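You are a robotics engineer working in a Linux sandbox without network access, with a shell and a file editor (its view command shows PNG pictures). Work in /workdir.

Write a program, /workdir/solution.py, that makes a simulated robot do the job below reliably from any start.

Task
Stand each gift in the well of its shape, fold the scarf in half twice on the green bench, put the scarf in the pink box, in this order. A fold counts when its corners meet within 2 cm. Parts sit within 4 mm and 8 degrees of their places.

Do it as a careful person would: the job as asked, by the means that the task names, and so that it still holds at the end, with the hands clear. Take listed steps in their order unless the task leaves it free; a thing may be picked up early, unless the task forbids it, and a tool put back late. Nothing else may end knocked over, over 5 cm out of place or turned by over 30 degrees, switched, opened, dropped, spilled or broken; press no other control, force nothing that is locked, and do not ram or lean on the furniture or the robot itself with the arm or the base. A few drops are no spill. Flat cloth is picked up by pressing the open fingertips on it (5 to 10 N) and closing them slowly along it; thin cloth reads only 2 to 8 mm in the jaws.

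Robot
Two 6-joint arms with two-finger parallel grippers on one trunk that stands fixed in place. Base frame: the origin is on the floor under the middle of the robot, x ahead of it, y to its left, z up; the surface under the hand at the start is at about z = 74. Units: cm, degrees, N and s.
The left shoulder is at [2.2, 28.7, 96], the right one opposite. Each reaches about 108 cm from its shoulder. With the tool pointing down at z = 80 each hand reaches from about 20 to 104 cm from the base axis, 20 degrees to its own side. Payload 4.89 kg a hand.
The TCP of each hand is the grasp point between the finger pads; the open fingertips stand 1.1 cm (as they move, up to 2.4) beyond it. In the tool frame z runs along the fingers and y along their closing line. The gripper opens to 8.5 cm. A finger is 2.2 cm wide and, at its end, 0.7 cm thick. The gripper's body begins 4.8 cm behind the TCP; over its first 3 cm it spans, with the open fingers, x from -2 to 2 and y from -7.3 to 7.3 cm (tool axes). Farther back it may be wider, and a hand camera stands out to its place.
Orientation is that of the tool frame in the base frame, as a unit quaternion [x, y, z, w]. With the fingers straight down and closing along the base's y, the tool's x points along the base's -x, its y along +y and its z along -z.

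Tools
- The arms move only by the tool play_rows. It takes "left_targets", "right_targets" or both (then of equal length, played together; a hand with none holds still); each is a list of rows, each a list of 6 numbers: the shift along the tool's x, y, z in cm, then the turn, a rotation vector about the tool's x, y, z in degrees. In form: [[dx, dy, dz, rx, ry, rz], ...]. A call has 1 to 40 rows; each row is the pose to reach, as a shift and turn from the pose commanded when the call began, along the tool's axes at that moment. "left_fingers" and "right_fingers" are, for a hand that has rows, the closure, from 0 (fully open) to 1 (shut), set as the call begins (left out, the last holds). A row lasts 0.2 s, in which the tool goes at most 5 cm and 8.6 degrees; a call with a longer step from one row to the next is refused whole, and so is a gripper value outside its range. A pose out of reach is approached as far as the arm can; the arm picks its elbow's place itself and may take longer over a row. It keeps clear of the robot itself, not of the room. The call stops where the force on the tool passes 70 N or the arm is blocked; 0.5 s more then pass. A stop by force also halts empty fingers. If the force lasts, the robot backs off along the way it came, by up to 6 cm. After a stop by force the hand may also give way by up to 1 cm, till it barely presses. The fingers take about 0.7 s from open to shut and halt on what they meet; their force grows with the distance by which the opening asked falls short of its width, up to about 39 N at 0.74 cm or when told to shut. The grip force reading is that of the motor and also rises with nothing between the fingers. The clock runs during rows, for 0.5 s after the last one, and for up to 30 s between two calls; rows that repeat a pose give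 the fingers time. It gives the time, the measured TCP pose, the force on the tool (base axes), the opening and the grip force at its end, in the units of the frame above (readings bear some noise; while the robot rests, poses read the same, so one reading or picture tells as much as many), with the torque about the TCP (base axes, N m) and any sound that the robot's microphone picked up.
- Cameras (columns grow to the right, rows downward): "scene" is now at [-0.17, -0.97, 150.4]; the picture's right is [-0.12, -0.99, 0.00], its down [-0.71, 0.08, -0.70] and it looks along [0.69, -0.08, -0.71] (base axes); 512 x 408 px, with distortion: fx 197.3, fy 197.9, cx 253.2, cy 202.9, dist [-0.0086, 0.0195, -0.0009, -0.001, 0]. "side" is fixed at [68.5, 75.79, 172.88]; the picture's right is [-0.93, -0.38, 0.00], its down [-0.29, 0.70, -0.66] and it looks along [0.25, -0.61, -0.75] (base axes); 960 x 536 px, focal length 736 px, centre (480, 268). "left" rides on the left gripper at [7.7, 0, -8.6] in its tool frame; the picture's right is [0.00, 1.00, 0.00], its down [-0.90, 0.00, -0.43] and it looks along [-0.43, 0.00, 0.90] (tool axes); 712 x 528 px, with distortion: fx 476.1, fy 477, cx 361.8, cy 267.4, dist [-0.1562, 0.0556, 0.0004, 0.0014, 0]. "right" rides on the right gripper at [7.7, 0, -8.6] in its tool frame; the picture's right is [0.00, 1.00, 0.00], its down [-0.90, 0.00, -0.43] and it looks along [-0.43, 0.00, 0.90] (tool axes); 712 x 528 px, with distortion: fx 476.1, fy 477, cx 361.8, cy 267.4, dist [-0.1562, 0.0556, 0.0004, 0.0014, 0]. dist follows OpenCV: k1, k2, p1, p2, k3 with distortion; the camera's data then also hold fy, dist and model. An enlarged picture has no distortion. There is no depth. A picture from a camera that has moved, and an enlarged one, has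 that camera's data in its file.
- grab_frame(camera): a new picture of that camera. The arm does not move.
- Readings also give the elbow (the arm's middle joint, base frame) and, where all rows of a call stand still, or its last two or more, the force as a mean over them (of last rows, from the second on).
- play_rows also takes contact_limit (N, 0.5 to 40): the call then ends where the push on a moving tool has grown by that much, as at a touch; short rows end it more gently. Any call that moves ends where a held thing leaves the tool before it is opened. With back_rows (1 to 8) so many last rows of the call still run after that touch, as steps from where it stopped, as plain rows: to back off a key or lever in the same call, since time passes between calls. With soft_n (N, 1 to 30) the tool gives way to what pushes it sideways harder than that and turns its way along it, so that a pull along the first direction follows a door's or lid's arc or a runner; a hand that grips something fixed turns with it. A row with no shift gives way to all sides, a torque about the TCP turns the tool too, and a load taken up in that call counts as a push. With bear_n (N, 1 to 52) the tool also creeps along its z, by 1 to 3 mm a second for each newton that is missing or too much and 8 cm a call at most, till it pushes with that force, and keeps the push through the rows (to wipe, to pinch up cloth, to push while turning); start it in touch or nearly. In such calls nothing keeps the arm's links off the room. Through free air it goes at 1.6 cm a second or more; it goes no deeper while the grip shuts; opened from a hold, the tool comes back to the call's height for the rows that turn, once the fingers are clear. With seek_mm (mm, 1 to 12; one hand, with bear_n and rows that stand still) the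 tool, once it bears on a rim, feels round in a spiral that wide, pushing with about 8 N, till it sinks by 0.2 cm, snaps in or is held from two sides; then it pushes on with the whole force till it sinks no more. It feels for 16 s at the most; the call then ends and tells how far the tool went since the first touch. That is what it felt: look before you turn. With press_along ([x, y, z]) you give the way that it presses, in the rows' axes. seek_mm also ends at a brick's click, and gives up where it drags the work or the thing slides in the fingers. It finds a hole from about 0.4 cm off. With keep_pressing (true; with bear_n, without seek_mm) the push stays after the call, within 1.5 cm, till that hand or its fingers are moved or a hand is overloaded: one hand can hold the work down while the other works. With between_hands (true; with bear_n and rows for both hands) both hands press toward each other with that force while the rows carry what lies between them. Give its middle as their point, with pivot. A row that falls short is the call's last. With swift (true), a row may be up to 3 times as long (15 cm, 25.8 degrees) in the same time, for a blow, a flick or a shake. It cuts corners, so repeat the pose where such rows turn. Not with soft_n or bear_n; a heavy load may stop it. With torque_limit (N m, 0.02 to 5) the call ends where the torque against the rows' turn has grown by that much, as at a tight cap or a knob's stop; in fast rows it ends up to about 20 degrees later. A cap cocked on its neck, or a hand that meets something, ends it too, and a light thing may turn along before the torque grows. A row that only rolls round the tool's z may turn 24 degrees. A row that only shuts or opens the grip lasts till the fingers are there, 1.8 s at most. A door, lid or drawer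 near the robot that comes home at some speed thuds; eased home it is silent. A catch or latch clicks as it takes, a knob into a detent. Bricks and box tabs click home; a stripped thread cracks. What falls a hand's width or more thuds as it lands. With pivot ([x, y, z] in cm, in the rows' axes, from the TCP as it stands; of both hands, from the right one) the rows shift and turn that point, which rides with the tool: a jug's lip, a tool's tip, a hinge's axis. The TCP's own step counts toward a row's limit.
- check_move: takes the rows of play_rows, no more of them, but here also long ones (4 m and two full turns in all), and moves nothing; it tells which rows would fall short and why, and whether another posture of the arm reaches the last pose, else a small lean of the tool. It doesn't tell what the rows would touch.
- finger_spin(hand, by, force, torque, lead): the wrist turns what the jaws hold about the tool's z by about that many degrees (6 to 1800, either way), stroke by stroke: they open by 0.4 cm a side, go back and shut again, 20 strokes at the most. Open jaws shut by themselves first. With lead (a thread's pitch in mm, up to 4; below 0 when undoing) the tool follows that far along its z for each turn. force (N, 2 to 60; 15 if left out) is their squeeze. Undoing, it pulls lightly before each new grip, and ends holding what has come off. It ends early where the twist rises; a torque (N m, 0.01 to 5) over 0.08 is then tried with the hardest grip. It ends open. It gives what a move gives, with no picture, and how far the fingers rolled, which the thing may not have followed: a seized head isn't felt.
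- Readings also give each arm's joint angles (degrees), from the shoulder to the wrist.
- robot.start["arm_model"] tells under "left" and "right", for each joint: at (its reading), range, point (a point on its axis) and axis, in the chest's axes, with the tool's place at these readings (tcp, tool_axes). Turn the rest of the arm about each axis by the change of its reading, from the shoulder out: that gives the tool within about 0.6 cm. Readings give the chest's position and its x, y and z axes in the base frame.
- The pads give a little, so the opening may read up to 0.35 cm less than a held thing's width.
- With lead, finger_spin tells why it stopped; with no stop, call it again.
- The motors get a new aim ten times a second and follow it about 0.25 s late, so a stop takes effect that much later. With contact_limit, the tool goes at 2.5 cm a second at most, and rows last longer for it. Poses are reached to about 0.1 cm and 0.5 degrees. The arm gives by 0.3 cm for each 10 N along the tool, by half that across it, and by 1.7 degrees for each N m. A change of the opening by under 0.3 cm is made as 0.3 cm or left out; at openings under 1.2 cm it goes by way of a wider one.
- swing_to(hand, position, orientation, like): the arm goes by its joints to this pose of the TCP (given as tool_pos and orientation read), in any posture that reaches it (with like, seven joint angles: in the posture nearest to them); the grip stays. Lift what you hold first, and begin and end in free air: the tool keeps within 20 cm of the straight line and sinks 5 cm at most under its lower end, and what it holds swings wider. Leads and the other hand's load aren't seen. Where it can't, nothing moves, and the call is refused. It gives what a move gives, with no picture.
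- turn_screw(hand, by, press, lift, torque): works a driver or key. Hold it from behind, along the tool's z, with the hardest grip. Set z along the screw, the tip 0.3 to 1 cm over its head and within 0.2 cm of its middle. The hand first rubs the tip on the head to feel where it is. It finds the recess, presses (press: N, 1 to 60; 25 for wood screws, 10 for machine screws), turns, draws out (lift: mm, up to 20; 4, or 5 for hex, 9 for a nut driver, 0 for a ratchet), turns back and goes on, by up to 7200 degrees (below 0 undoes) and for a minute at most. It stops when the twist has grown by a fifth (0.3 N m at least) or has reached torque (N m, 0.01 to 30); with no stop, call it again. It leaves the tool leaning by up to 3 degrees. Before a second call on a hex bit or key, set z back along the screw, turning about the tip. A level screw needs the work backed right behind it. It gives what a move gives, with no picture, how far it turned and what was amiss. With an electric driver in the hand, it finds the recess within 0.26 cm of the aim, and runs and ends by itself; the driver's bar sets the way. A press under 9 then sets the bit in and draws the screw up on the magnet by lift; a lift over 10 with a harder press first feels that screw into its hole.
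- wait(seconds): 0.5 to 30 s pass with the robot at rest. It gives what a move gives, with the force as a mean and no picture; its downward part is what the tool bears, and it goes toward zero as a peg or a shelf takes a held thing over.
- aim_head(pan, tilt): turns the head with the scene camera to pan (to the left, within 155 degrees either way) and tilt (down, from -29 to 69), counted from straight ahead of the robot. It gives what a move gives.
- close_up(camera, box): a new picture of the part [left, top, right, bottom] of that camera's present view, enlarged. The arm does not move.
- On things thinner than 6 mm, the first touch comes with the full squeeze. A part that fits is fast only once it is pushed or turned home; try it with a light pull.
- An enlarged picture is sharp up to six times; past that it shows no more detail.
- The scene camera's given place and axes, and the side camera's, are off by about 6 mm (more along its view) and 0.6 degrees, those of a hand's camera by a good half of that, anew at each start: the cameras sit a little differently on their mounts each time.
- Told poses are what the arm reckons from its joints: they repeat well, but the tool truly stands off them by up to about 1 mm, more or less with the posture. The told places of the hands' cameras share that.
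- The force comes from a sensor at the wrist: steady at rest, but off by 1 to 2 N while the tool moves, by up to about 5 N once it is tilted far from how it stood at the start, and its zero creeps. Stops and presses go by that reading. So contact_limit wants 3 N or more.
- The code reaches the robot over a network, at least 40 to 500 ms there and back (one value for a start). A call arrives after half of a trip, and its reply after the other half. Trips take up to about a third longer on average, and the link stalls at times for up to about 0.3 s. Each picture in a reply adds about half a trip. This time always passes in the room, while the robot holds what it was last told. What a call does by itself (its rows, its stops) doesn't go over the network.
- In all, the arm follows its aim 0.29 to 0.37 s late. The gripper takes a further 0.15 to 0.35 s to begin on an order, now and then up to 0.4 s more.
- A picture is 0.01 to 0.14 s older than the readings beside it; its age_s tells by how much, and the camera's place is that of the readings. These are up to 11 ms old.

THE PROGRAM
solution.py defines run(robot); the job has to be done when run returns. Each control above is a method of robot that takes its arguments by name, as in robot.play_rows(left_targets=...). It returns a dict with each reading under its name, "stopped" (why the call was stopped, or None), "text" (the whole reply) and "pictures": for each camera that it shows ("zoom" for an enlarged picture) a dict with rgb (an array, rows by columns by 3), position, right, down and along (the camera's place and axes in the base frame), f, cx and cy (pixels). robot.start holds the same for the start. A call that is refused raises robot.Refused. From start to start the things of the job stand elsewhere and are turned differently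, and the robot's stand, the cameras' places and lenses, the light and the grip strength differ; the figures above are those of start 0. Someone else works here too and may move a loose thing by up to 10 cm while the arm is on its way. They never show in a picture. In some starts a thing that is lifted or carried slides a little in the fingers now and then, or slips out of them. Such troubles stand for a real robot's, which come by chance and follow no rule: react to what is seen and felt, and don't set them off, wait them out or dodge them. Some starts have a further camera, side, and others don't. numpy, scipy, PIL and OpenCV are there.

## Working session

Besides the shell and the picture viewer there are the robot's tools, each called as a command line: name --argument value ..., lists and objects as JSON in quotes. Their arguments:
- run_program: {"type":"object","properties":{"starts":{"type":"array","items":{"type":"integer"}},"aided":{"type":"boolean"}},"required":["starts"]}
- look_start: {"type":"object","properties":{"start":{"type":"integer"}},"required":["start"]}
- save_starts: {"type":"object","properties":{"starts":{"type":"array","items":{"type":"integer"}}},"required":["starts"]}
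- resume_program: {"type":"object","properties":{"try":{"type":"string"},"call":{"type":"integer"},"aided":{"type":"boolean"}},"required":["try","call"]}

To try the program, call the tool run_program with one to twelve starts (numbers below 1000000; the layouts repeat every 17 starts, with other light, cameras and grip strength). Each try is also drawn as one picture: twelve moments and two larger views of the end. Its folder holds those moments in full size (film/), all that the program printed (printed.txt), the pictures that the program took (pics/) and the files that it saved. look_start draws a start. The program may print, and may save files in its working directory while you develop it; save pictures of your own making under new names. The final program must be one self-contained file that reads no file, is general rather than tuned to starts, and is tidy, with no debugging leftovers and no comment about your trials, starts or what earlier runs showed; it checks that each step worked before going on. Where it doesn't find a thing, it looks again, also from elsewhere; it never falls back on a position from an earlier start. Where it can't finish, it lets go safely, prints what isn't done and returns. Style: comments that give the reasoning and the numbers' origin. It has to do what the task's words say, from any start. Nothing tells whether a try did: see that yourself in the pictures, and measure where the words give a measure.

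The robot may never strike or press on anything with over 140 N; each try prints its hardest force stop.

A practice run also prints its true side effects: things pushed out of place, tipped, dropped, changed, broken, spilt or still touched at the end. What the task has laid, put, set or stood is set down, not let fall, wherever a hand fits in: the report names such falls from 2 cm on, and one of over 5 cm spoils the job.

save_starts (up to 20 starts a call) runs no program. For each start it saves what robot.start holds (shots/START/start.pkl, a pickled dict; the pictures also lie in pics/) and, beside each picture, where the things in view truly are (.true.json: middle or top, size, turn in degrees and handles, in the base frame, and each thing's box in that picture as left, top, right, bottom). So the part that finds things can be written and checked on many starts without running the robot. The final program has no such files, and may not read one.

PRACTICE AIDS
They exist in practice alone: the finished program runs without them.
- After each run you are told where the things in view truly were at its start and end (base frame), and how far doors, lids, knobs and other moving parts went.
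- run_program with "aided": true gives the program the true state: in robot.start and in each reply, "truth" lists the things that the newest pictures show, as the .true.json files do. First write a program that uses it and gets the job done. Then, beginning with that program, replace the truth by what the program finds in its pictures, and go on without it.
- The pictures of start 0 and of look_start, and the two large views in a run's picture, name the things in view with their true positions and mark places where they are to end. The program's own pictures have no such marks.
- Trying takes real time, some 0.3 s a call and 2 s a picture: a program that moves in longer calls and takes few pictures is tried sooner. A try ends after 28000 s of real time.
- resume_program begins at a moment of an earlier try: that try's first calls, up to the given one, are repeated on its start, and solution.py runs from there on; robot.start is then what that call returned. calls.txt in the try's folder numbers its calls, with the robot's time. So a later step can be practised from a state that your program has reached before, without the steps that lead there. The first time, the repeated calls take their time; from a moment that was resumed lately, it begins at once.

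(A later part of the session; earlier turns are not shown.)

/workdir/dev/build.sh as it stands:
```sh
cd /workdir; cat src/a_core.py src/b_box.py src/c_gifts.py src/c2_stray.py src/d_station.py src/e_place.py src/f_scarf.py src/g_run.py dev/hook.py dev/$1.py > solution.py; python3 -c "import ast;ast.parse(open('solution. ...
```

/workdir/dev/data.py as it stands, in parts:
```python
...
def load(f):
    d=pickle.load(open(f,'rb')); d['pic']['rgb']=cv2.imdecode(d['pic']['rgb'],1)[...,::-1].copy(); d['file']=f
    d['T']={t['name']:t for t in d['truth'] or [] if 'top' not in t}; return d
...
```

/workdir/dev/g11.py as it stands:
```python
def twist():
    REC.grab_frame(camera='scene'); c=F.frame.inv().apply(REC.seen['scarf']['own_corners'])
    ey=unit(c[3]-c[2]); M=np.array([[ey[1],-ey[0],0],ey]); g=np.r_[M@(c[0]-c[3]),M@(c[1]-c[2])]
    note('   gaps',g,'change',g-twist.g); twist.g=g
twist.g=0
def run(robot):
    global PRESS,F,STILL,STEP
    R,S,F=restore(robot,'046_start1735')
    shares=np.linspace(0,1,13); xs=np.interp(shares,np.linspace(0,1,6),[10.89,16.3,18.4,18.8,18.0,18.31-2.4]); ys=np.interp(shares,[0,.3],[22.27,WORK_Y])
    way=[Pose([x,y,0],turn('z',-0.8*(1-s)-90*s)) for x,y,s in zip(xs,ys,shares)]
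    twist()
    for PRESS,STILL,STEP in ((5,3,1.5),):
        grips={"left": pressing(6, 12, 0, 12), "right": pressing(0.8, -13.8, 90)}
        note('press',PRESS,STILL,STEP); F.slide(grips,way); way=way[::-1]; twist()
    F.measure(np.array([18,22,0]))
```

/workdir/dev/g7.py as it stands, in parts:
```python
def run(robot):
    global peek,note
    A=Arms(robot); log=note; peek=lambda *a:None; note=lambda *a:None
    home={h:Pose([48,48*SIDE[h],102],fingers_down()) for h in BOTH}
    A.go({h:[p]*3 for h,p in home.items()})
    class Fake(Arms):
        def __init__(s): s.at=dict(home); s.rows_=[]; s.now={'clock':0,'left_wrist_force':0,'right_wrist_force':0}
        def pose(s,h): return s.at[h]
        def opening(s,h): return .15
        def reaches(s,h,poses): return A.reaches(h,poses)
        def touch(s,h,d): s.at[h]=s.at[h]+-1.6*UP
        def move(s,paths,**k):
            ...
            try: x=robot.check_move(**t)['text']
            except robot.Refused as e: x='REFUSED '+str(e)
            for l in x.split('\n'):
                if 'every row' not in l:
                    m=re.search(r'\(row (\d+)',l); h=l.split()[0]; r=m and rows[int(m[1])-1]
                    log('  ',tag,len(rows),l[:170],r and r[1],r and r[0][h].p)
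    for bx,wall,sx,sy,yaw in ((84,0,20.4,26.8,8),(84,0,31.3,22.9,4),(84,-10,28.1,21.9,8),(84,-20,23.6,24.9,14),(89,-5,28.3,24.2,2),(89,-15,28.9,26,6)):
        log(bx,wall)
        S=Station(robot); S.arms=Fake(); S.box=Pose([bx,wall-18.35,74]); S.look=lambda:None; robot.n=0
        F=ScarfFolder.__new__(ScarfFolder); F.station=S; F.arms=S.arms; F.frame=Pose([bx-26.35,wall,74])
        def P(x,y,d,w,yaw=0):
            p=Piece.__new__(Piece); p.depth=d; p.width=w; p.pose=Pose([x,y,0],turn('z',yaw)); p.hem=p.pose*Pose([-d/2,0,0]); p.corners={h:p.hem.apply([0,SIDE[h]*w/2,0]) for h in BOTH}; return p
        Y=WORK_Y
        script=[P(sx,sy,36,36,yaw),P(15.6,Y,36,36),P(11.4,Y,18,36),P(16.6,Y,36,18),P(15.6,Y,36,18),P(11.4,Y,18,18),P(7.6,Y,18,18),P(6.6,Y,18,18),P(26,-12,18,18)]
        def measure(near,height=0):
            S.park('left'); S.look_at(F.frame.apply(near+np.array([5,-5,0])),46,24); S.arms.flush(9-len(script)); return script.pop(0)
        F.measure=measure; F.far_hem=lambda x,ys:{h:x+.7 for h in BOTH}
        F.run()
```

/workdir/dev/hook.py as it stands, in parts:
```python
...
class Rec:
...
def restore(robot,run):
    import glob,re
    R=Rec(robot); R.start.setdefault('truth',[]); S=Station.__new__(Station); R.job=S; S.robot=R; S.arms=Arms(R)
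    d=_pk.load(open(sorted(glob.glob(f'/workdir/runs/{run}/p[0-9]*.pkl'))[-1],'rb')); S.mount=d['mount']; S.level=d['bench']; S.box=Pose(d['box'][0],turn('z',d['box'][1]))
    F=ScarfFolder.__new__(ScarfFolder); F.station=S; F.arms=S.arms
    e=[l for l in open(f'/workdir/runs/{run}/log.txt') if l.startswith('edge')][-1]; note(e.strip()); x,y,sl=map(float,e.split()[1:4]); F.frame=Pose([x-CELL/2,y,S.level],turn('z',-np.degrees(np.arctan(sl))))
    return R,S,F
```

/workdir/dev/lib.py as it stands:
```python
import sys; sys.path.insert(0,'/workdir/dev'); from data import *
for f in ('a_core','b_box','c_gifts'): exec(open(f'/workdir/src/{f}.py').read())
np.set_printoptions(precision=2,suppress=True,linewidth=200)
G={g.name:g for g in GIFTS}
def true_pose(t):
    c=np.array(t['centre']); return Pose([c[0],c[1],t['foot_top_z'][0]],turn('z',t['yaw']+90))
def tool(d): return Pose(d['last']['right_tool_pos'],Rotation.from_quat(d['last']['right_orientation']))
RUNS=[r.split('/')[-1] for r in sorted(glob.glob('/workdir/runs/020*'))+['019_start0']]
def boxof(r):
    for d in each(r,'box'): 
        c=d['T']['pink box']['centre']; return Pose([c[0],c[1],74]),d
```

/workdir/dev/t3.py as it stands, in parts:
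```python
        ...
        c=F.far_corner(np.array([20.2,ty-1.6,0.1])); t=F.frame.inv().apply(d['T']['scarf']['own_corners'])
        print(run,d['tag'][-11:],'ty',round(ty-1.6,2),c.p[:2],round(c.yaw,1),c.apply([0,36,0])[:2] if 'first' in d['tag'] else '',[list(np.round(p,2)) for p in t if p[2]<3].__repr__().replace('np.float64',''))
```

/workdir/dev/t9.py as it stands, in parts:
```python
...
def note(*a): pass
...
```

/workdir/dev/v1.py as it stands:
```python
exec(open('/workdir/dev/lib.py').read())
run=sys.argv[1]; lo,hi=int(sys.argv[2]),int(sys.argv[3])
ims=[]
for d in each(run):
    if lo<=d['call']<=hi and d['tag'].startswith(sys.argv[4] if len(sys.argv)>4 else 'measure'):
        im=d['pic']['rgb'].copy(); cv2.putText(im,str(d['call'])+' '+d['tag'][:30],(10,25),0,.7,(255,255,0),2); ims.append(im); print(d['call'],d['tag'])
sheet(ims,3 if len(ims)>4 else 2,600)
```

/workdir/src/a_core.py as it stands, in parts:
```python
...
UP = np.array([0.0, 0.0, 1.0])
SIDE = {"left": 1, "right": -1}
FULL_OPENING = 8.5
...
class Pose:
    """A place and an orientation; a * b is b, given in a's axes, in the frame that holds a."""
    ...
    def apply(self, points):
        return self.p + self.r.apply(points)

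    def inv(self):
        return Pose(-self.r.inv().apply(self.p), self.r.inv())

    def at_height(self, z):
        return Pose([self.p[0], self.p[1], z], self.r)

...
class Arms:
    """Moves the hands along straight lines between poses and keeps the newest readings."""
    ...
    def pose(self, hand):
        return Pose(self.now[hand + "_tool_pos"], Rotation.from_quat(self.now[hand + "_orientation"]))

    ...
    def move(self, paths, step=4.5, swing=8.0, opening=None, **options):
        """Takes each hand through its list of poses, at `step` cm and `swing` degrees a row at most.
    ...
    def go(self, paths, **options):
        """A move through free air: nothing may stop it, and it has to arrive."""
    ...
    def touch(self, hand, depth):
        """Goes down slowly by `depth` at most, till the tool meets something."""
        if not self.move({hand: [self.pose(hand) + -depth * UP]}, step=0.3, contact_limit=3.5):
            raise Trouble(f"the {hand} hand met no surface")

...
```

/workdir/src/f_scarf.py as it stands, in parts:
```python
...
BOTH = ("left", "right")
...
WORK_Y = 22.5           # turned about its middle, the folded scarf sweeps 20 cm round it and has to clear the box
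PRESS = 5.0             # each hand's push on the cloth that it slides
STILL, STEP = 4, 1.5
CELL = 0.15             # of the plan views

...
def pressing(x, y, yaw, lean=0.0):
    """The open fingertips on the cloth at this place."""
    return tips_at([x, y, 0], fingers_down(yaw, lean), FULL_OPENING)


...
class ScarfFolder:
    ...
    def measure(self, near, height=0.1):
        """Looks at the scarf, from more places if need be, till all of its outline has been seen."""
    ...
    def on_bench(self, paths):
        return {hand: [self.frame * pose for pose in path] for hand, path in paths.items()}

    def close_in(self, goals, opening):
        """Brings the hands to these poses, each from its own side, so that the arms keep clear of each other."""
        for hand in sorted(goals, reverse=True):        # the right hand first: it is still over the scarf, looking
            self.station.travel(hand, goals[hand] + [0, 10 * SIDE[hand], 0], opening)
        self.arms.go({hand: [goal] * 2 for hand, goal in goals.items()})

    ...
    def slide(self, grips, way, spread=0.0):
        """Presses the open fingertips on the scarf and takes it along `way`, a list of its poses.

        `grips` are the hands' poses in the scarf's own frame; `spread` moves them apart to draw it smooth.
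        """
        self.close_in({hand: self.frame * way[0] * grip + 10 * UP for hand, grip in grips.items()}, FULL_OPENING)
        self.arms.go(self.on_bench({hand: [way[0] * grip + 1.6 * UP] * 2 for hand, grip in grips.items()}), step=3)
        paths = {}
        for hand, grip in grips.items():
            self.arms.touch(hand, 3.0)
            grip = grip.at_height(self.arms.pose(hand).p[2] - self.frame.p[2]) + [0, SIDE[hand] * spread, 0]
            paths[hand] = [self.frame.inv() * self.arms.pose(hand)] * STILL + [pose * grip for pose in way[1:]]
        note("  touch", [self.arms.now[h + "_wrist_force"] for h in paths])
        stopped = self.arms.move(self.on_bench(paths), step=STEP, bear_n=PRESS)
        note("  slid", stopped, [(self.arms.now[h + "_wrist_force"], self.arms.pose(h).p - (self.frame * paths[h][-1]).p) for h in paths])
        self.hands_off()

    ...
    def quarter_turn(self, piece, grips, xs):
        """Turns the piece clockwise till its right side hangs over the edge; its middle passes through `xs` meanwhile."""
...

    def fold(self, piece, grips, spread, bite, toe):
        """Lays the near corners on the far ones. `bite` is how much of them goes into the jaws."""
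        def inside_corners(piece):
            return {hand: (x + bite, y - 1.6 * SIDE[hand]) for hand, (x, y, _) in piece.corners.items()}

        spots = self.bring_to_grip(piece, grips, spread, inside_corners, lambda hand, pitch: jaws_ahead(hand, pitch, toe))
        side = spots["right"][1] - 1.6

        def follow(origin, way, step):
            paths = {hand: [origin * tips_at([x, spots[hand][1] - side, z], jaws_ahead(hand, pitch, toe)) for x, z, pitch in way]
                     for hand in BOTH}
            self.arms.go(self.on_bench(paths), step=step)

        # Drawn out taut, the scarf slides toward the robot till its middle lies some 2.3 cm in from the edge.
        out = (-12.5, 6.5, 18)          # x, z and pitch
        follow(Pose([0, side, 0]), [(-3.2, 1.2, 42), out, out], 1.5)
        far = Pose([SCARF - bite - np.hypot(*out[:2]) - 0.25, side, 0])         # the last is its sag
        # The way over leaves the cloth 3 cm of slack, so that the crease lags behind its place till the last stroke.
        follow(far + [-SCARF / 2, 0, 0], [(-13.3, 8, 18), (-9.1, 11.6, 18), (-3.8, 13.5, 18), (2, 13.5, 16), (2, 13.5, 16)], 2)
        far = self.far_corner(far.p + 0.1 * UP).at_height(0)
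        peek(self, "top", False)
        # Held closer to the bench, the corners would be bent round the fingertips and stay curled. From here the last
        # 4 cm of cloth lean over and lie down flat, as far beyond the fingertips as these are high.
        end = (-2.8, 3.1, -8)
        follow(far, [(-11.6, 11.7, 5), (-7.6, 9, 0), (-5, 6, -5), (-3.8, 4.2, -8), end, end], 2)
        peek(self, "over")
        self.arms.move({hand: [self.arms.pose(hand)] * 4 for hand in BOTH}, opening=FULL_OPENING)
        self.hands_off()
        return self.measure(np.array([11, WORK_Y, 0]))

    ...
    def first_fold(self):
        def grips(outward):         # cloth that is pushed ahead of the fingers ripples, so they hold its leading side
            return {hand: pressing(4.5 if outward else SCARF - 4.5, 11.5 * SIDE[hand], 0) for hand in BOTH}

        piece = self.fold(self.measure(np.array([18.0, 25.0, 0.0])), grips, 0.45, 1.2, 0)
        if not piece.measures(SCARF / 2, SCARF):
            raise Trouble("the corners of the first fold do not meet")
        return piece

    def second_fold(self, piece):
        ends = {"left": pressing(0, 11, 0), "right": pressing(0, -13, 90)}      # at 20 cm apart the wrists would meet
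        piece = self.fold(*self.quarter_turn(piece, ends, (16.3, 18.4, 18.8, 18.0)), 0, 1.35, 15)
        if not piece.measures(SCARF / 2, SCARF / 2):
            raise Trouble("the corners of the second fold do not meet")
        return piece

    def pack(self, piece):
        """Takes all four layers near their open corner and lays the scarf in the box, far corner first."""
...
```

resume_program --try "046_start1735" --call 285 --aided true

```text
start 1735: the program crashed; ended at 394 s after 12 calls; force stops 0; side effects: none; picture: runs/051_start1735/film.png
truly, at the start (base frame, cm): ring box middle [62.0, -3.7, 75.5], turned 144.0 degrees; scent bottle middle [60.1, -14.9, 76.2], turned -123.0 degrees; pill box middle [65.7, -15.8, 75.2], turned 114.0 degrees; lipstick case middle [64.2, -24.0, 77.2], turned 21.0 degrees; scarf ring middle [66.7, -38.5, 75.2], turned -24.0 degrees; brooch box middle [78.7, -48.4, 75.4], turned -71.0 degrees; locket box middle [63.7, -32.2, 75.3], turned -20.0 degrees; scarf middle [78.0, 26.6, 74.1], its own corners [[57.7, 41.4, 74.0], [62.6, 6.6, 74.0], [98.3, 11.5, 74.0], [93.3, 46.6, 74.0]], 100% lying open; green bench top [92.7, -12.5, 74.0], turned -90.0 degrees; pink box top [84.0, -12.5, 74.4], turned -90.0 degrees
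truly, at the end (base frame, cm): ring box middle [92.7, -27.9, 76.7], turned 180.0 degrees; scent bottle middle [89.9, -33.4, 77.3], turned 90.0 degrees; pill box middle [86.9, -27.8, 76.4], turned 114.0 degrees; lipstick case middle [84.0, -33.3, 78.4], turned 0.0 degrees; scarf ring middle [81.1, -27.9, 76.4], turned -23.0 degrees; brooch box middle [78.2, -33.3, 76.5], turned -150.0 degrees; locket box middle [75.4, -27.8, 76.5], turned -90.0 degrees; scarf middle [68.5, 22.1, 74.1], its own corners [[77.1, 39.7, 74.1], [76.5, 4.3, 74.1], [77.2, 4.0, 74.0], [77.7, 39.9, 74.0]], 52% lying open; green bench top [92.7, -12.5, 74.0], turned -90.0 degrees; pink box top [84.0, -12.5, 74.4], turned -90.0 degrees; pink box middle [84.0, -18.5, 75.5], turned -90.0 degrees; folded teal t-shirt middle [79.4, 67.3, 77.1], turned -89.0 degrees; folded teal t-shirt middle [79.2, 67.7, 75.0], turned -89.0 degrees; folded teal t-shirt middle [78.6, 67.9, 79.2], turned -91.0 degrees
Traceback (most recent call last):
  File "solution.py", line 1471, in run
    F.close_in({h:F.frame*g+10*UP for h,g in grips.items()},FULL_OPENING)
    ~~~~~~~~~~^^^^^^^^^^^^^^^^^^^^^^^^^^^^^^^^^^^^^^^^^^^^^^^^^^^^^^^^^^^
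  File "solution.py", line 1211, in close_in
    self.station.travel(hand, goals[hand] + [0, 10 * SIDE[hand], 0], opening)
    ~~~~~~~~~~~~~~~~~~~^^^^^^^^^^^^^^^^^^^^^^^^^^^^^^^^^^^^^^^^^^^^^^^^^^^^^^
  File "solution.py", line 587, in travel
    self.arms.go({hand: [here.at_height(safe)] * 2}, step=3)
    ~~~~~~~~~~~~^^^^^^^^^^^^^^^^^^^^^^^^^^^^^^^^^^^^^^^^^^^^
  File "solution.py", line 154, in go
    raise Trouble(f"the {hand} hand did not get to {np.round(path[-1].p)}")
<run_path>.Trouble: the right hand did not get to [84.  9. 85.]
```

```bash
cd /workdir; cat runs/051*/log.txt | sed 's/array//g; s/np.float64//g' | cut -c1-300
```

```text
edge 57.67907214126521 -0.21071311155463945 0.0
touched [([-0.3, -0.5, 0.4], (0.0)), ([-0.5, 0.0, 1.2], (0.0))]
raised (0.3, 0) [([0.3, -0.3, -0.2], (0.3)), ([-0.5, 0.2, 0.5], (0.01))]
  bear [([-1.2, -0.2, 5.9], (-0.03)), ([1.6, 1.4, 4.5], (-0.02))]
      clock: 388.1 []
raised (0, 0.3) [([-1.4, -0.3, 6.2], (-0.03)), ([-0.7, 0.3, 0.4], (-0.01))]
  bear [([-0.4, -0.2, 3.9], (-0.03)), ([1.4, 1.0, 5.5], (-0.04))]
      clock: 392.2 []
```

```bash
cd /workdir; cat > dev/g12.py <<'E'
def run(robot):
    R,S,F=restore(robot,'046_start1735'); A=S.arms
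    def show(tag): note(tag,[(A.now[h+'_wrist_force'],round(A.pose(h).p[2]-z0[h],2)) for h in BOTH]); 
    for lean,kw in ((12,{}),(12,{'press_along':1}),(0,{})):
        G=lambda a,y:{"left": pressing(28, 34+y, a, lean), "right": pressing(7, -12+y, 0)}
        grips=G(0,0)
        F.close_in({h:F.frame*g+10*UP for h,g in grips.items()},FULL_OPENING)
        A.go(F.on_bench({h:[g+1.0*UP]*2 for h,g in grips.items()}),step=3)
        for h in BOTH: A.touch(h,3)
        z0={h:A.pose(h).p[2] for h in BOTH}; show('touched lean %s %s'%(lean,kw))
        for a,y in ((0,0),(-30,-5),(-90,-15),(-90,-15)):
            if kw: kw={'press_along':[float(v) for v in A.pose('left').r.inv().apply(-UP)]}
            try: A.move({h:[(F.frame*g).at_height(z0[h])]*(1 if y else 6) for h,g in G(a,y).items()},step=1.5,bear_n=5,**kw); show('  bear %s'%a)
            except robot.Refused as e: note(e)
        A.go({h:[A.pose(h)+10*UP]*2 for h in BOTH}); show('  up')
E
sh dev/build.sh g12
```

```text
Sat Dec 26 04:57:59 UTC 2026
```

resume_program --try "046_start1735" --call 285 --aided true

```text
start 1735: the program ran to its end; ended at 432 s after 33 calls; force stops 0; side effects: none; picture: runs/052_start1735/film.png
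truly, at the start (base frame, cm): ring box middle [62.0, -3.7, 75.5], turned 144.0 degrees; scent bottle middle [60.1, -14.9, 76.2], turned -123.0 degrees; pill box middle [65.7, -15.8, 75.2], turned 114.0 degrees; lipstick case middle [64.2, -24.0, 77.2], turned 21.0 degrees; scarf ring middle [66.7, -38.5, 75.2], turned -24.0 degrees; brooch box middle [78.7, -48.4, 75.4], turned -71.0 degrees; locket box middle [63.7, -32.2, 75.3], turned -20.0 degrees; scarf middle [78.0, 26.6, 74.1], its own corners [[57.7, 41.4, 74.0], [62.6, 6.6, 74.0], [98.3, 11.5, 74.0], [93.3, 46.6, 74.0]], 100% lying open; green bench top [92.7, -12.5, 74.0], turned -90.0 degrees; pink box top [84.0, -12.5, 74.4], turned -90.0 degrees
truly, at the end (base frame, cm): ring box middle [92.7, -27.9, 76.7], turned 180.0 degrees; scent bottle middle [89.9, -33.4, 77.3], turned 90.0 degrees; pill box middle [86.9, -27.8, 76.4], turned 114.0 degrees; lipstick case middle [84.0, -33.3, 78.4], turned 0.0 degrees; scarf ring middle [81.1, -27.9, 76.4], turned -23.0 degrees; brooch box middle [78.2, -33.3, 76.5], turned -150.0 degrees; locket box middle [75.4, -27.8, 76.5], turned -90.0 degrees; scarf middle [68.5, 22.1, 74.1], its own corners [[77.1, 39.7, 74.1], [76.5, 4.3, 74.1], [77.2, 4.0, 74.0], [77.7, 39.9, 74.0]], 52% lying open; green bench top [92.7, -12.5, 74.0], turned -90.0 degrees; pink box top [84.0, -12.5, 74.4], turned -90.0 degrees; pink box middle [84.0, -18.5, 75.5], turned -90.0 degrees
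```

```bash
cd /workdir; cat runs/052*/log.txt | sed 's/array//g; s/np.float64//g' | cut -c1-300
```

```text
edge 57.67907214126521 -0.21071311155463945 0.0
touched lean 12 {} [([0.4, -0.6, 0.3], (0.0)), ([0.0, -0.5, 1.2], (0.0))]
  bear 0 [([-0.3, -0.6, 5.3], (-0.01)), ([-0.9, -0.1, 4.8], (-0.01))]
  bear -30 [([-0.8, 2.7, 2.8], (-0.03)), ([-0.4, 3.1, 4.4], (-0.01))]
  bear -90 [([-0.4, 1.2, 1.7], (0.0)), ([-1.6, 2.4, 5.5], (-0.01))]
  bear -90 [([0.3, -1.3, 3.6], (-0.02)), ([0.4, 1.0, 5.8], (-0.01))]
  up [([0.6, -0.6, -1.0], (9.79)), ([-0.4, 0.2, 0.2], (9.87))]
touched lean 12 {'press_along': 1} [([0.5, -0.8, 0.2], (0.0)), ([-0.9, -0.2, 1.5], (0.0))]
  bear 0 [([-0.5, -1.1, 5.4], (-0.03)), ([-1.7, -0.4, 5.1], (-0.01))]
  bear -30 [([0.7, 4.2, 6.3], (-0.06)), ([-0.8, 3.9, 5.1], (-0.03))]
  bear -90 [([-0.3, 3.2, 4.9], (-0.03)), ([-0.5, 4.5, 5.6], (-0.02))]
  bear -90 [([0.6, 0.0, 4.6], (-0.04)), ([-1.6, 2.5, 4.7], (0.03))]
  up [([1.4, -0.3, -0.9], (9.75)), ([-0.1, -0.1, -0.2], (9.9))]
touched lean 0 {} [([0.0, -0.3, 1.2], (0.0)), ([-0.3, 0.9, 1.6], (0.0))]
  bear 0 [([-1.1, -0.4, 4.2], (-0.04)), ([-1.2, 0.9, 5.3], (-0.01))]
  bear -30 [([-2.0, 3.0, 6.6], (-0.08)), ([-0.2, 3.4, 4.6], (-0.04))]
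  bear -90 [([-0.6, 3.2, 4.9], (-0.02)), ([-0.4, 3.1, 3.6], (-0.01))]
  bear -90 [([0.6, 1.7, 3.4], (-0.05)), ([-1.6, -0.3, 5.8], (-0.01))]
  up [([0.3, -0.7, -0.5], (9.83)), ([-0.6, 0.5, 0.2], (9.83))]
```

```bash
cd /workdir; python3 - <<'E'
s=open('dev/g11.py').read()
i=s.index("    for PRESS")
s=s[:i]+'''    for PRESS,STILL,STEP in ((8,3,1.5),):
        grips={"left": pressing(5.5, 11.5, 0), "right": pressing(0, -13, 90)}
        note('press',PRESS,STILL,STEP); F.slide(grips,way); way=way[::-1]; twist()
    F.measure(np.array([18,22,0]))
'''
open('dev/g11.py','w').write(s)
E
sh dev/build.sh g11
```

```text
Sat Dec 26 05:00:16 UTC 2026
```

resume_program --try "046_start1735" --call 285 --aided true

```text
start 1735: the program ran to its end; ended at 402 s after 21 calls; force stops 0; side effects: none; picture: runs/053_start1735/film.png
truly, at the start (base frame, cm): ring box middle [62.0, -3.7, 75.5], turned 144.0 degrees; scent bottle middle [60.1, -14.9, 76.2], turned -123.0 degrees; pill box middle [65.7, -15.8, 75.2], turned 114.0 degrees; lipstick case middle [64.2, -24.0, 77.2], turned 21.0 degrees; scarf ring middle [66.7, -38.5, 75.2], turned -24.0 degrees; brooch box middle [78.7, -48.4, 75.4], turned -71.0 degrees; locket box middle [63.7, -32.2, 75.3], turned -20.0 degrees; scarf middle [78.0, 26.6, 74.1], its own corners [[57.7, 41.4, 74.0], [62.6, 6.6, 74.0], [98.3, 11.5, 74.0], [93.3, 46.6, 74.0]], 100% lying open; green bench top [92.7, -12.5, 74.0], turned -90.0 degrees; pink box top [84.0, -12.5, 74.4], turned -90.0 degrees
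truly, at the end (base frame, cm): ring box middle [92.7, -27.9, 76.7], turned 180.0 degrees; scent bottle middle [89.9, -33.4, 77.3], turned 90.0 degrees; pill box middle [86.9, -27.8, 76.4], turned 114.0 degrees; lipstick case middle [84.0, -33.3, 78.4], turned 0.0 degrees; scarf ring middle [81.1, -27.9, 76.4], turned -23.0 degrees; brooch box middle [78.2, -33.3, 76.5], turned -150.0 degrees; locket box middle [75.4, -27.8, 76.5], turned -90.0 degrees; scarf middle [73.6, 22.2, 74.1], its own corners [[91.4, 14.1, 74.1], [56.1, 14.0, 74.0], [56.8, 13.0, 74.0], [91.5, 13.4, 74.0]], 50% lying open; green bench top [92.7, -12.5, 74.0], turned -90.0 degrees; pink box top [84.0, -12.5, 74.4], turned -90.0 degrees; folded teal t-shirt middle [78.6, 67.9, 79.2], turned -91.0 degrees; folded teal t-shirt middle [79.4, 67.3, 77.1], turned -89.0 degrees
```

```bash
cd /workdir; cat runs/053*/log.txt | sed 's/array//g' | cut -c1-200; python3 dev/v1.py 053_start1735 0 999
```

```text
edge 57.67907214126521 -0.21071311155463945 0.0
   gaps [-0.6  -0.21 -0.7   0.29] change [-0.6  -0.21 -0.7   0.29]
press 8 3 1.5
  touch [[-0.2, -0.3, 1.2], [-0.7, -0.1, 1.4]]
  slid None [([1.9, 2.4, 8.3], ([ 0.18,  0.11, -0.08])), ([1.0, -2.8, 6.7], ([ 0.19, -0.04, -0.04]))]
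   gaps [-0.7  -0.09 -1.01 -0.69] change [-0.1   0.12 -0.3  -0.98]
  piece [16.35 22.47] 0.8 36.68 18.05 near [-2.06 31.06] [-1.55 13.5 ] views 2
     true [[33.8, 14.3, 0.1], [-1.5, 14.2, -0.0], [-0.8, 13.2, -0.0], [33.9, 13.6, -0.0]] d [35.3, 34.6, 0.7, 1.2, 35.4, 34.7] top 1.2
15 measure <module> _run_code
21 measure <module> _run_code
```

View /workdir/v/a.png

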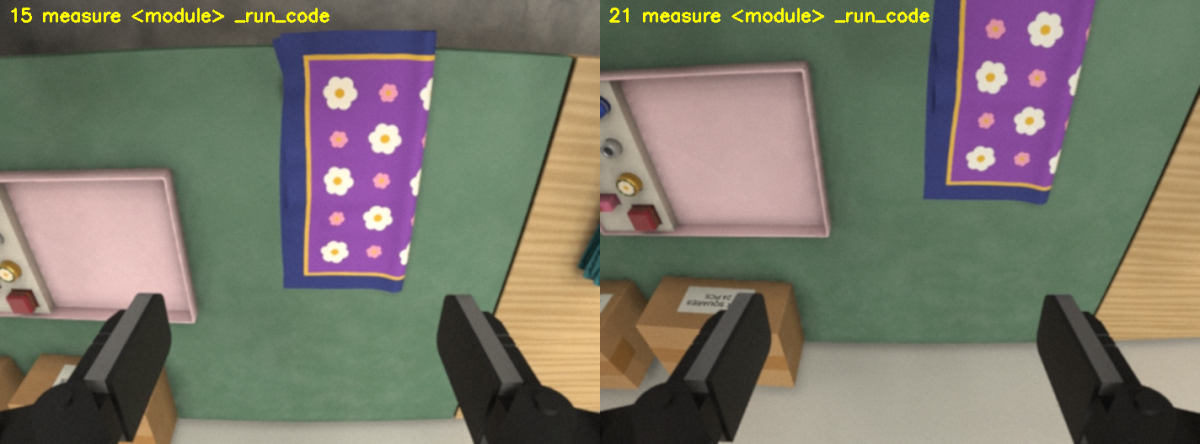

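```bash
cd /workdir; sed -i 's/"right": pressing(0, -13, 90)/"right": pressing(2.2, -14, 90)/' dev/g11.py; sh dev/build.sh g11
```

```text
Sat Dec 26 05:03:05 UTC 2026
```

resume_program --try "046_start1735" --call 285 --aided true

```text
start 1735: the program ran to its end; ended at 402 s after 21 calls; force stops 0; side effects: none; picture: runs/054_start1735/film.png
truly, at the start (base frame, cm): ring box middle [62.0, -3.7, 75.5], turned 144.0 degrees; scent bottle middle [60.1, -14.9, 76.2], turned -123.0 degrees; pill box middle [65.7, -15.8, 75.2], turned 114.0 degrees; lipstick case middle [64.2, -24.0, 77.2], turned 21.0 degrees; scarf ring middle [66.7, -38.5, 75.2], turned -24.0 degrees; brooch box middle [78.7, -48.4, 75.4], turned -71.0 degrees; locket box middle [63.7, -32.2, 75.3], turned -20.0 degrees; scarf middle [78.0, 26.6, 74.1], its own corners [[57.7, 41.4, 74.0], [62.6, 6.6, 74.0], [98.3, 11.5, 74.0], [93.3, 46.6, 74.0]], 100% lying open; green bench top [92.7, -12.5, 74.0], turned -90.0 degrees; pink box top [84.0, -12.5, 74.4], turned -90.0 degrees
truly, at the end (base frame, cm): ring box middle [92.7, -27.9, 76.7], turned 180.0 degrees; scent bottle middle [89.9, -33.4, 77.3], turned 90.0 degrees; pill box middle [86.9, -27.8, 76.4], turned 114.0 degrees; lipstick case middle [84.0, -33.3, 78.4], turned 0.0 degrees; scarf ring middle [81.1, -27.9, 76.4], turned -23.0 degrees; brooch box middle [78.2, -33.3, 76.5], turned -150.0 degrees; locket box middle [75.4, -27.8, 76.5], turned -90.0 degrees; scarf middle [73.7, 22.2, 74.1], its own corners [[91.4, 14.1, 74.1], [56.0, 14.0, 74.0], [56.1, 13.0, 73.7], [90.8, 13.6, 74.0]], 50% lying open; green bench top [92.7, -12.5, 74.0], turned -90.0 degrees; pink box top [84.0,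 -12.5, 74.4], turned -90.0 degrees; folded teal t-shirt middle [78.6, 67.9, 79.2], turned -91.0 degrees; folded teal t-shirt middle [79.4, 67.3, 77.1], turned -89.0 degrees
```

```bash
cd /workdir; cat runs/054*/log.txt | sed 's/array//g' | cut -c1-200; python3 dev/v1.py 054_start1735 0 999
```

```text
edge 57.67907214126521 -0.21071311155463945 0.0
   gaps [-0.6  -0.21 -0.7   0.29] change [-0.6  -0.21 -0.7   0.29]
press 8 3 1.5
  touch [[-0.1, -0.8, 0.9], [-0.8, 0.0, 1.7]]
  slid None [([2.0, 2.0, 7.7], ([ 0.13,  0.11, -0.11])), ([1.9, -3.0, 9.3], ([ 0.19, -0.04, -0.03]))]
   gaps [-0.49  0.61 -1.   -0.08] change [ 0.11  0.82 -0.3  -0.37]
  piece [16.56 22.61] 1.8 36.82 18.0 near [-2.08 30.88] [-1.51 13.16] views 2
     true [[33.8, 14.3, 0.1], [-1.6, 14.2, -0.0], [-1.5, 13.2, -0.3], [33.2, 13.8, -0.0]] d [35.4, 35.3, 0.8, 1.0, 34.8, 34.7] top 1.2
15 measure <module> _run_code
21 measure <module> _run_code
```

View /workdir/v/a.png

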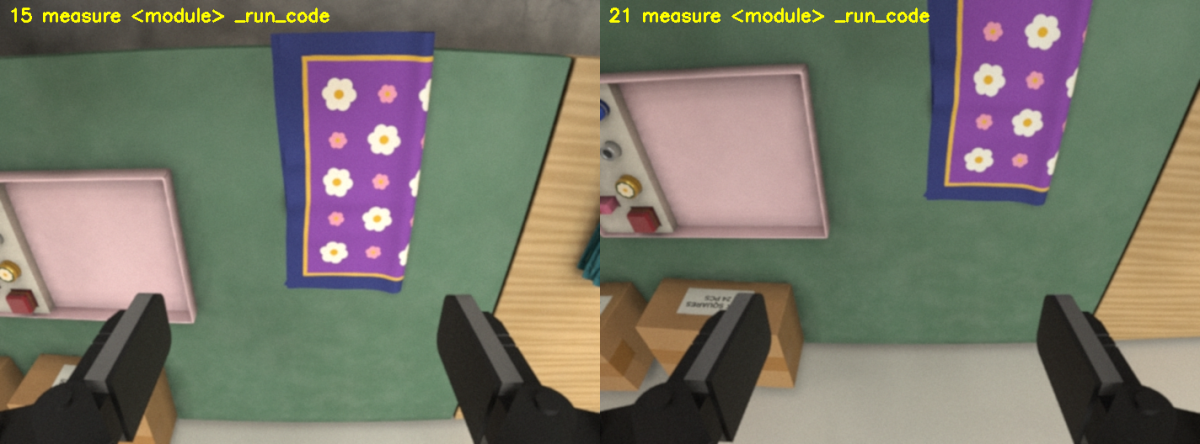

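```bash
cd /workdir; python3 - <<'E'
def edit(p,*pairs):
    s=open(p).read()
    for a,b in pairs:
        assert s.count(a)==1,(s.count(a),a); s=s.replace(a,b)
    open(p,'w').write(s)
edit('src/f_scarf.py',
("PRESS = 5.0             # each hand's push on the cloth that it slides\nSTILL, STEP = 4, 1.5\n","PRESS = 7.5             # each hand's push on the cloth that it slides: within the 5 to 10 N, as the reading is 2 N off\n"),
("""            grip = grip.at_height(self.arms.pose(hand).p[2] - self.frame.p[2]) + [0, SIDE[hand] * spread, 0]
            paths[hand] = [self.frame.inv() * self.arms.pose(hand)] * STILL + [pose * grip for pose in way[1:]]
        note("  touch", [self.arms.now[h + "_wrist_force"] for h in paths])
""","""            grip = grip.at_height(self.arms.pose(hand).p[2] - self.frame.p[2])
            # The first three rows stand still while the push builds up.
            paths[hand] = [way[0] * grip] * 3 + [pose * (grip + [0, SIDE[hand] * spread, 0]) for pose in way[1:]]
"""),
("step=STEP, bear_n","step=1.5, bear_n"),
("def fold(self, piece, grips, spread, bite, toe):","def fold(self, piece, grips, spread, bite, toe, short):"),
('''        """Lays the near corners on the far ones. `bite` is how much of them goes into the jaws."""''',
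 '''        """Lays the near corners on the far ones.

        `bite` is how much of them goes into the jaws, `short` how far before the far corners the jaws let go.
        """'''),
("end = (-2.8, 3.1, -8)","end = (-short, 3.1, -8)"),
("(-5, 6, -5), (-3.8, 4.2, -8), end, end]","(-5, 6, -5), (-1 - short, 4.2, -8), end, end]"),
("grips, 0.45, 1.2, 0)","grips, spread=0.45, bite=1.2, toe=0, short=2.25)"),
("""        ends = {"left": pressing(0, 11, 0), "right": pressing(0, -13, 90)}      # at 20 cm apart the wrists would meet
        piece = self.fold(*self.quarter_turn(piece, ends, (16.3, 18.4, 18.8, 18.0)), 0, 1.35, 15)
""","""        # Each hand has a fingertip near the open corners, where the lower layer would else lag behind and pucker.
        ends = {"left": pressing(5.5, 12, 0), "right": pressing(2.2, -14, 90)}
        piece, grips = self.quarter_turn(piece, ends, (16.3, 18.4, 18.8, 18.0))
        piece = self.fold(piece, grips, spread=0, bite=1.35, toe=15, short=2.8)
"""))
edit('dev/g7.py',
("F.measure=measure; F.far_hem=lambda x,ys:{h:x+.7 for h in BOTH}\n        F.run()","F.measure=measure; F.far_corner=lambda e:Pose(e); S.follow_box=lambda:None\n        try: F.pack(F.second_fold(F.first_fold()))\n        except Trouble as e: log('T',e)"),
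("    A=Arms(robot); log=note;","    robot=Rec(robot); A=Arms(robot); log=note;"),
("; robot.n=0",""))
E
sh dev/build.sh g7; python3 - <<'E'
import pickle,glob,json
S=set()
for f in sorted(glob.glob('/workdir/shots/*/start.pkl')):
    n=int(f.split('/')[-2]); T={}
    for j in glob.glob(f.replace('start.pkl','pics/*.true.json')):
        d=json.load(open(j)); d=d if isinstance(d,list) else d.get('things',d)
        for t in d: T[(t['name'],'top' in t)]=t
    b=T.get(('pink box',True)); s=T.get(('scarf',False))
    if n<17: print(n,b and b['top'],s and s['centre'])
E
```

```text
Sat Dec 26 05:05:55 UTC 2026
0 [84.0, -12.5, 74.4] [84.3, 24.1, 74.1]
1 [84.0, -12.5, 74.4] [78.0, 26.6, 74.1]
10 [84.0, -17.5, 74.4] [85.4, 20.4, 74.1]
11 [84.0, -12.5, 74.4] [80.5, 26.1, 74.1]
12 [84.0, -12.5, 74.4] [88.9, 22.8, 74.1]
13 [84.0, -27.5, 74.4] [86.5, 9.7, 74.1]
14 [84.0, -27.5, 74.4] [87.9, 9.3, 74.1]
15 [84.0, -32.5, 74.4] [81.3, 4.7, 74.1]
16 [84.0, -32.5, 74.4] [81.2, 4.4, 74.1]
2 [84.0, -32.5, 74.4] [82.0, 6.3, 74.1]
3 [89.0, -27.5, 74.4] [91.5, 10.9, 74.1]
4 [84.0, -22.5, 74.4] [84.4, 13.3, 74.1]
5 [84.0, -12.5, 74.4] [77.8, 24.3, 74.1]
6 [89.0, -17.5, 74.4] [90.9, 19.1, 74.1]
7 [84.0, -17.5, 74.4] [85.1, 19.9, 74.1]
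8 [84.0, -32.5, 74.4] [84.9, 6.7, 74.1]
9 [84.0, -22.5, 74.4] [85.7, 11.8, 74.1]
```

run_program --starts '[1758]' --aided true

```text
start 1758: the program ran to its end; ended at 39 s after 121 calls; force stops 0; side effects: none; picture: runs/055_start1758/film.png
truly, at the start (base frame, cm): ring box middle [60.8, -14.6, 75.5], turned -74.0 degrees; scent bottle middle [64.6, -46.4, 76.2], turned 46.0 degrees; pill box middle [64.0, -3.5, 75.2], turned 1.0 degrees; lipstick case middle [75.6, -52.6, 77.2], turned -64.0 degrees; scarf ring middle [66.5, -15.7, 75.2], turned 20.0 degrees; brooch box middle [81.5, -49.6, 75.4], turned -109.0 degrees; locket box middle [59.4, -30.5, 75.3], turned 130.0 degrees; scarf middle [85.1, 19.9, 74.1], its own corners [[66.5, 36.7, 74.0], [67.7, 1.6, 74.0], [103.7, 2.8, 74.0], [102.5, 38.2, 74.0]], 100% lying open; green bench top [92.7, -17.5, 74.0], turned -90.0 degrees; pink box top [84.0, -17.5, 74.4], turned -90.0 degrees; pink box middle [84.0, -23.5, 75.5], turned -90.0 degrees
truly, at the end (base frame, cm): ring box middle [60.8, -14.6, 75.5], turned -74.0 degrees; scent bottle middle [64.6, -46.4, 76.2], turned 46.0 degrees; pill box middle [64.0, -3.5, 75.2], turned 1.0 degrees; lipstick case middle [75.6, -52.6, 77.2], turned -64.0 degrees; scarf ring middle [66.5, -15.7, 75.2], turned 20.0 degrees; brooch box middle [81.5, -49.6, 75.4], turned -109.0 degrees; locket box middle [59.4, -30.5, 75.3], turned 130.0 degrees; scarf middle [85.1, 19.9, 74.1], its own corners [[66.5, 36.7, 74.0], [67.7, 1.6, 74.0], [103.7, 2.8, 74.0], [102.5, 38.2, 74.0]], 100% lying open; green bench top [92.7, -17.5, 74.0], turned -90.0 degrees; pink box top [84.0, -17.5, 74.4], turned -90.0 degrees; ink pad lid middle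 [35.0, -71.3, 79.4], turned to -0.0 degrees (shut 0.0, open 175.0); ink pad middle [35.0, -71.4, 78.6], turned 180.0 degrees; folded teal t-shirt middle [78.6, 62.9, 79.2], turned -91.0 degrees; folded teal t-shirt middle [79.4, 62.3, 77.1], turned -89.0 degrees; folded teal t-shirt middle [79.2, 62.7, 75.0], turned -89.0 degrees
truly, parts that move: ink pad lid turns from 0 (shut) to 175 (open) degrees: -0 at the start, -0 to -0 on the way, -0 at the end
```

```bash
cd /workdir; cat runs/055*/log.txt | sed 's/array//g' | cut -c1-300
```

```text
84 0
84 0
84 -10
84 -20
   4 11 left hand would fall short: row 4 (row 4: joint 3 at its end (1 is at the shoulder); short by 0.5 cm and 0.0 degrees; another posture of the arm reaches the last pose) ['close_in', 'slide'] [86.25 -3.   85.1 ]
89 -5
89 -15
   3 20 left hand would fall short: row 11, 12, 13, 14, 15, 16 (row 11: joint 3 at its end (1 is at the shoulder); short by 1.8 cm and 6.0 degrees; another posture of the arm rea ['slide', 'quarter_turn'] [94.39 10.1  75.1 ]
   4 11 left hand would fall short: row 4, 5, 6, 7 (row 4: joint 3 at its end (1 is at the shoulder); short by 5.6 cm and 0.0 degrees; another posture of the arm reaches the last ['close_in', 'slide'] [91.25  2.   85.1 ]
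```

```bash
cd /workdir; sed -i 's/"left": pressing(5.5, 12, 0)/"left": pressing(3.3, 11.3, -45)/; s/way\[0\] \* grip + 10 \* UP/way[0] * grip + 6 * UP/' src/f_scarf.py; sed -i 's/"left": pressing(5.5, 11.5, 0)/"left": pressing(3.3, 11.3, -45)/; s/for PRESS,STILL,STEP in ((8,/for PRESS,STILL,STEP in ((7.5,/' dev/g11.py; sed -i 's/^    for bx,wall,sx,sy,yaw in .*/    for bx,wall,sx,sy,yaw in ((84,0,31.3,22.9,4),(84,-20,23.6,24.9,14),(89,-5,28.3,24.2,2),(89,-15,28.9,26,6)):/; s/s.at\[h\]+-1.6\*UP/s.at[h]+-1.6*UP/' dev/g7.py; sh dev/build.sh g7
```

```text
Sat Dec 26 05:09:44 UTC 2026
```

run_program --starts '[1758]' --aided true

```text
start 1758: the program ran to its end; ended at 27 s after 81 calls; force stops 0; side effects: none; picture: runs/056_start1758/film.png
truly, at the start (base frame, cm): ring box middle [60.8, -14.6, 75.5], turned -74.0 degrees; scent bottle middle [64.6, -46.4, 76.2], turned 46.0 degrees; pill box middle [64.0, -3.5, 75.2], turned 1.0 degrees; lipstick case middle [75.6, -52.6, 77.2], turned -64.0 degrees; scarf ring middle [66.5, -15.7, 75.2], turned 20.0 degrees; brooch box middle [81.5, -49.6, 75.4], turned -109.0 degrees; locket box middle [59.4, -30.5, 75.3], turned 130.0 degrees; scarf middle [85.1, 19.9, 74.1], its own corners [[66.5, 36.7, 74.0], [67.7, 1.6, 74.0], [103.7, 2.8, 74.0], [102.5, 38.2, 74.0]], 100% lying open; green bench top [92.7, -17.5, 74.0], turned -90.0 degrees; pink box top [84.0, -17.5, 74.4], turned -90.0 degrees; pink box middle [84.0, -23.5, 75.5], turned -90.0 degrees
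truly, at the end (base frame, cm): ring box middle [60.8, -14.6, 75.5], turned -74.0 degrees; scent bottle middle [64.6, -46.4, 76.2], turned 46.0 degrees; pill box middle [64.0, -3.5, 75.2], turned 1.0 degrees; lipstick case middle [75.6, -52.6, 77.2], turned -64.0 degrees; scarf ring middle [66.5, -15.7, 75.2], turned 20.0 degrees; brooch box middle [81.5, -49.6, 75.4], turned -109.0 degrees; locket box middle [59.4, -30.5, 75.3], turned 130.0 degrees; scarf middle [85.1, 19.9, 74.1], its own corners [[66.5, 36.7, 74.0], [67.7, 1.6, 74.0], [103.7, 2.8, 74.0], [102.5, 38.2, 74.0]], 100% lying open; green bench top [92.7, -17.5, 74.0], turned -90.0 degrees; pink box top [84.0, -17.5, 74.4], turned -90.0 degrees; ink pad lid middle [35.0, -71.3, 79.4], turned to -0.0 degrees (shut 0.0, open 175.0); ink pad middle [35.0, -71.4, 78.6], turned 180.0 degrees; folded teal t-shirt middle [78.6, 62.9, 79.2], turned -91.0 degrees; folded teal t-shirt middle [79.4, 62.3, 77.1], turned -89.0 degrees; folded teal t-shirt middle [79.2, 62.7, 75.0], turned -89.0 degrees
truly, parts that move: ink pad lid turns from 0 (shut) to 175 (open) degrees: -0 at the start, -0 to -0 on the way, -0 at the end
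```

```bash
cd /workdir; cat runs/056*/log.txt | sed 's/array//g' | cut -c1-300; sh dev/build.sh g11
```

```text
84 0
84 -20
89 -5
89 -15
   4 13 left hand would fall short: row 6 (row 6: joint 3 at its end (1 is at the shoulder); short by 0.8 cm and 0.0 degrees; another posture of the arm reaches the last pose) ['close_in', 'slide'] [90.55  4.2  81.1 ]
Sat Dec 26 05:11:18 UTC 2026
```

resume_program --try "046_start1735" --call 285 --aided true

```text
start 1735: the program ran to its end; ended at 403 s after 21 calls; force stops 0; side effects: none; picture: runs/057_start1735/film.png
truly, at the start (base frame, cm): ring box middle [62.0, -3.7, 75.5], turned 144.0 degrees; scent bottle middle [60.1, -14.9, 76.2], turned -123.0 degrees; pill box middle [65.7, -15.8, 75.2], turned 114.0 degrees; lipstick case middle [64.2, -24.0, 77.2], turned 21.0 degrees; scarf ring middle [66.7, -38.5, 75.2], turned -24.0 degrees; brooch box middle [78.7, -48.4, 75.4], turned -71.0 degrees; locket box middle [63.7, -32.2, 75.3], turned -20.0 degrees; scarf middle [78.0, 26.6, 74.1], its own corners [[57.7, 41.4, 74.0], [62.6, 6.6, 74.0], [98.3, 11.5, 74.0], [93.3, 46.6, 74.0]], 100% lying open; green bench top [92.7, -12.5, 74.0], turned -90.0 degrees; pink box top [84.0, -12.5, 74.4], turned -90.0 degrees
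truly, at the end (base frame, cm): ring box middle [92.7, -27.9, 76.7], turned 180.0 degrees; scent bottle middle [89.9, -33.4, 77.3], turned 90.0 degrees; pill box middle [86.9, -27.8, 76.4], turned 114.0 degrees; lipstick case middle [84.0, -33.3, 78.4], turned 0.0 degrees; scarf ring middle [81.1, -27.9, 76.4], turned -23.0 degrees; brooch box middle [78.2, -33.3, 76.5], turned -150.0 degrees; locket box middle [75.4, -27.8, 76.5], turned -90.0 degrees; scarf middle [73.6, 22.2, 74.1], its own corners [[91.4, 14.1, 74.1], [55.9, 14.0, 74.0], [55.8, 13.1, 73.7], [91.6, 13.4, 74.0]], 51% lying open; green bench top [92.7, -12.5, 74.0], turned -90.0 degrees; pink box top [84.0, -12.5, 74.4], turned -90.0 degrees; folded teal t-shirt middle [78.6, 67.9, 79.2], turned -91.0 degrees; folded teal t-shirt middle [79.4, 67.3, 77.1], turned -89.0 degrees
```

```bash
cd /workdir; cat runs/057*/log.txt | sed 's/array//g' | cut -c1-200; python3 dev/v1.py 057_start1735 0 999
```

```text
edge 57.67907214126521 -0.21071311155463945 0.0
   gaps [-0.6  -0.21 -0.7   0.29] change [-0.6  -0.21 -0.7   0.29]
press 7.5 3 1.5
  slid None [([2.1, 2.8, 7.9], ([ 0.14,  0.1 , -0.02])), ([2.1, -1.9, 7.2], ([ 0.12, -0.05, -0.06]))]
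   gaps [-0.7  -0.19 -0.9   0.11] change [-0.1   0.02 -0.19 -0.18]
  piece [16.34 22.47] 0.8 36.7 18.05 near [-2.06 31.06] [-1.85 13.33] views 2
     true [[33.8, 14.3, 0.1], [-1.7, 14.2, -0.0], [-1.8, 13.3, -0.3], [34.0, 13.6, -0.0]] d [35.5, 35.6, 0.7, 1.0, 35.7, 35.8] top 1.2
15 measure <module> _run_code
21 measure <module> _run_code
```

```bash
cd /workdir; sed -i 's/"left": pressing(3.3, 11.3, -45)/"left": pressing(3.3, 11, -45)/; s/way\[0\] \* grip + 6 \* UP/way[0] * grip + 5 * UP/' src/f_scarf.py; sh dev/build.sh g3; python3 -c "print([n%17 for n in (1771,1783,1780,1773)])"
```

```text
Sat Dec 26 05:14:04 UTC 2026
[3, 15, 12, 5]
```

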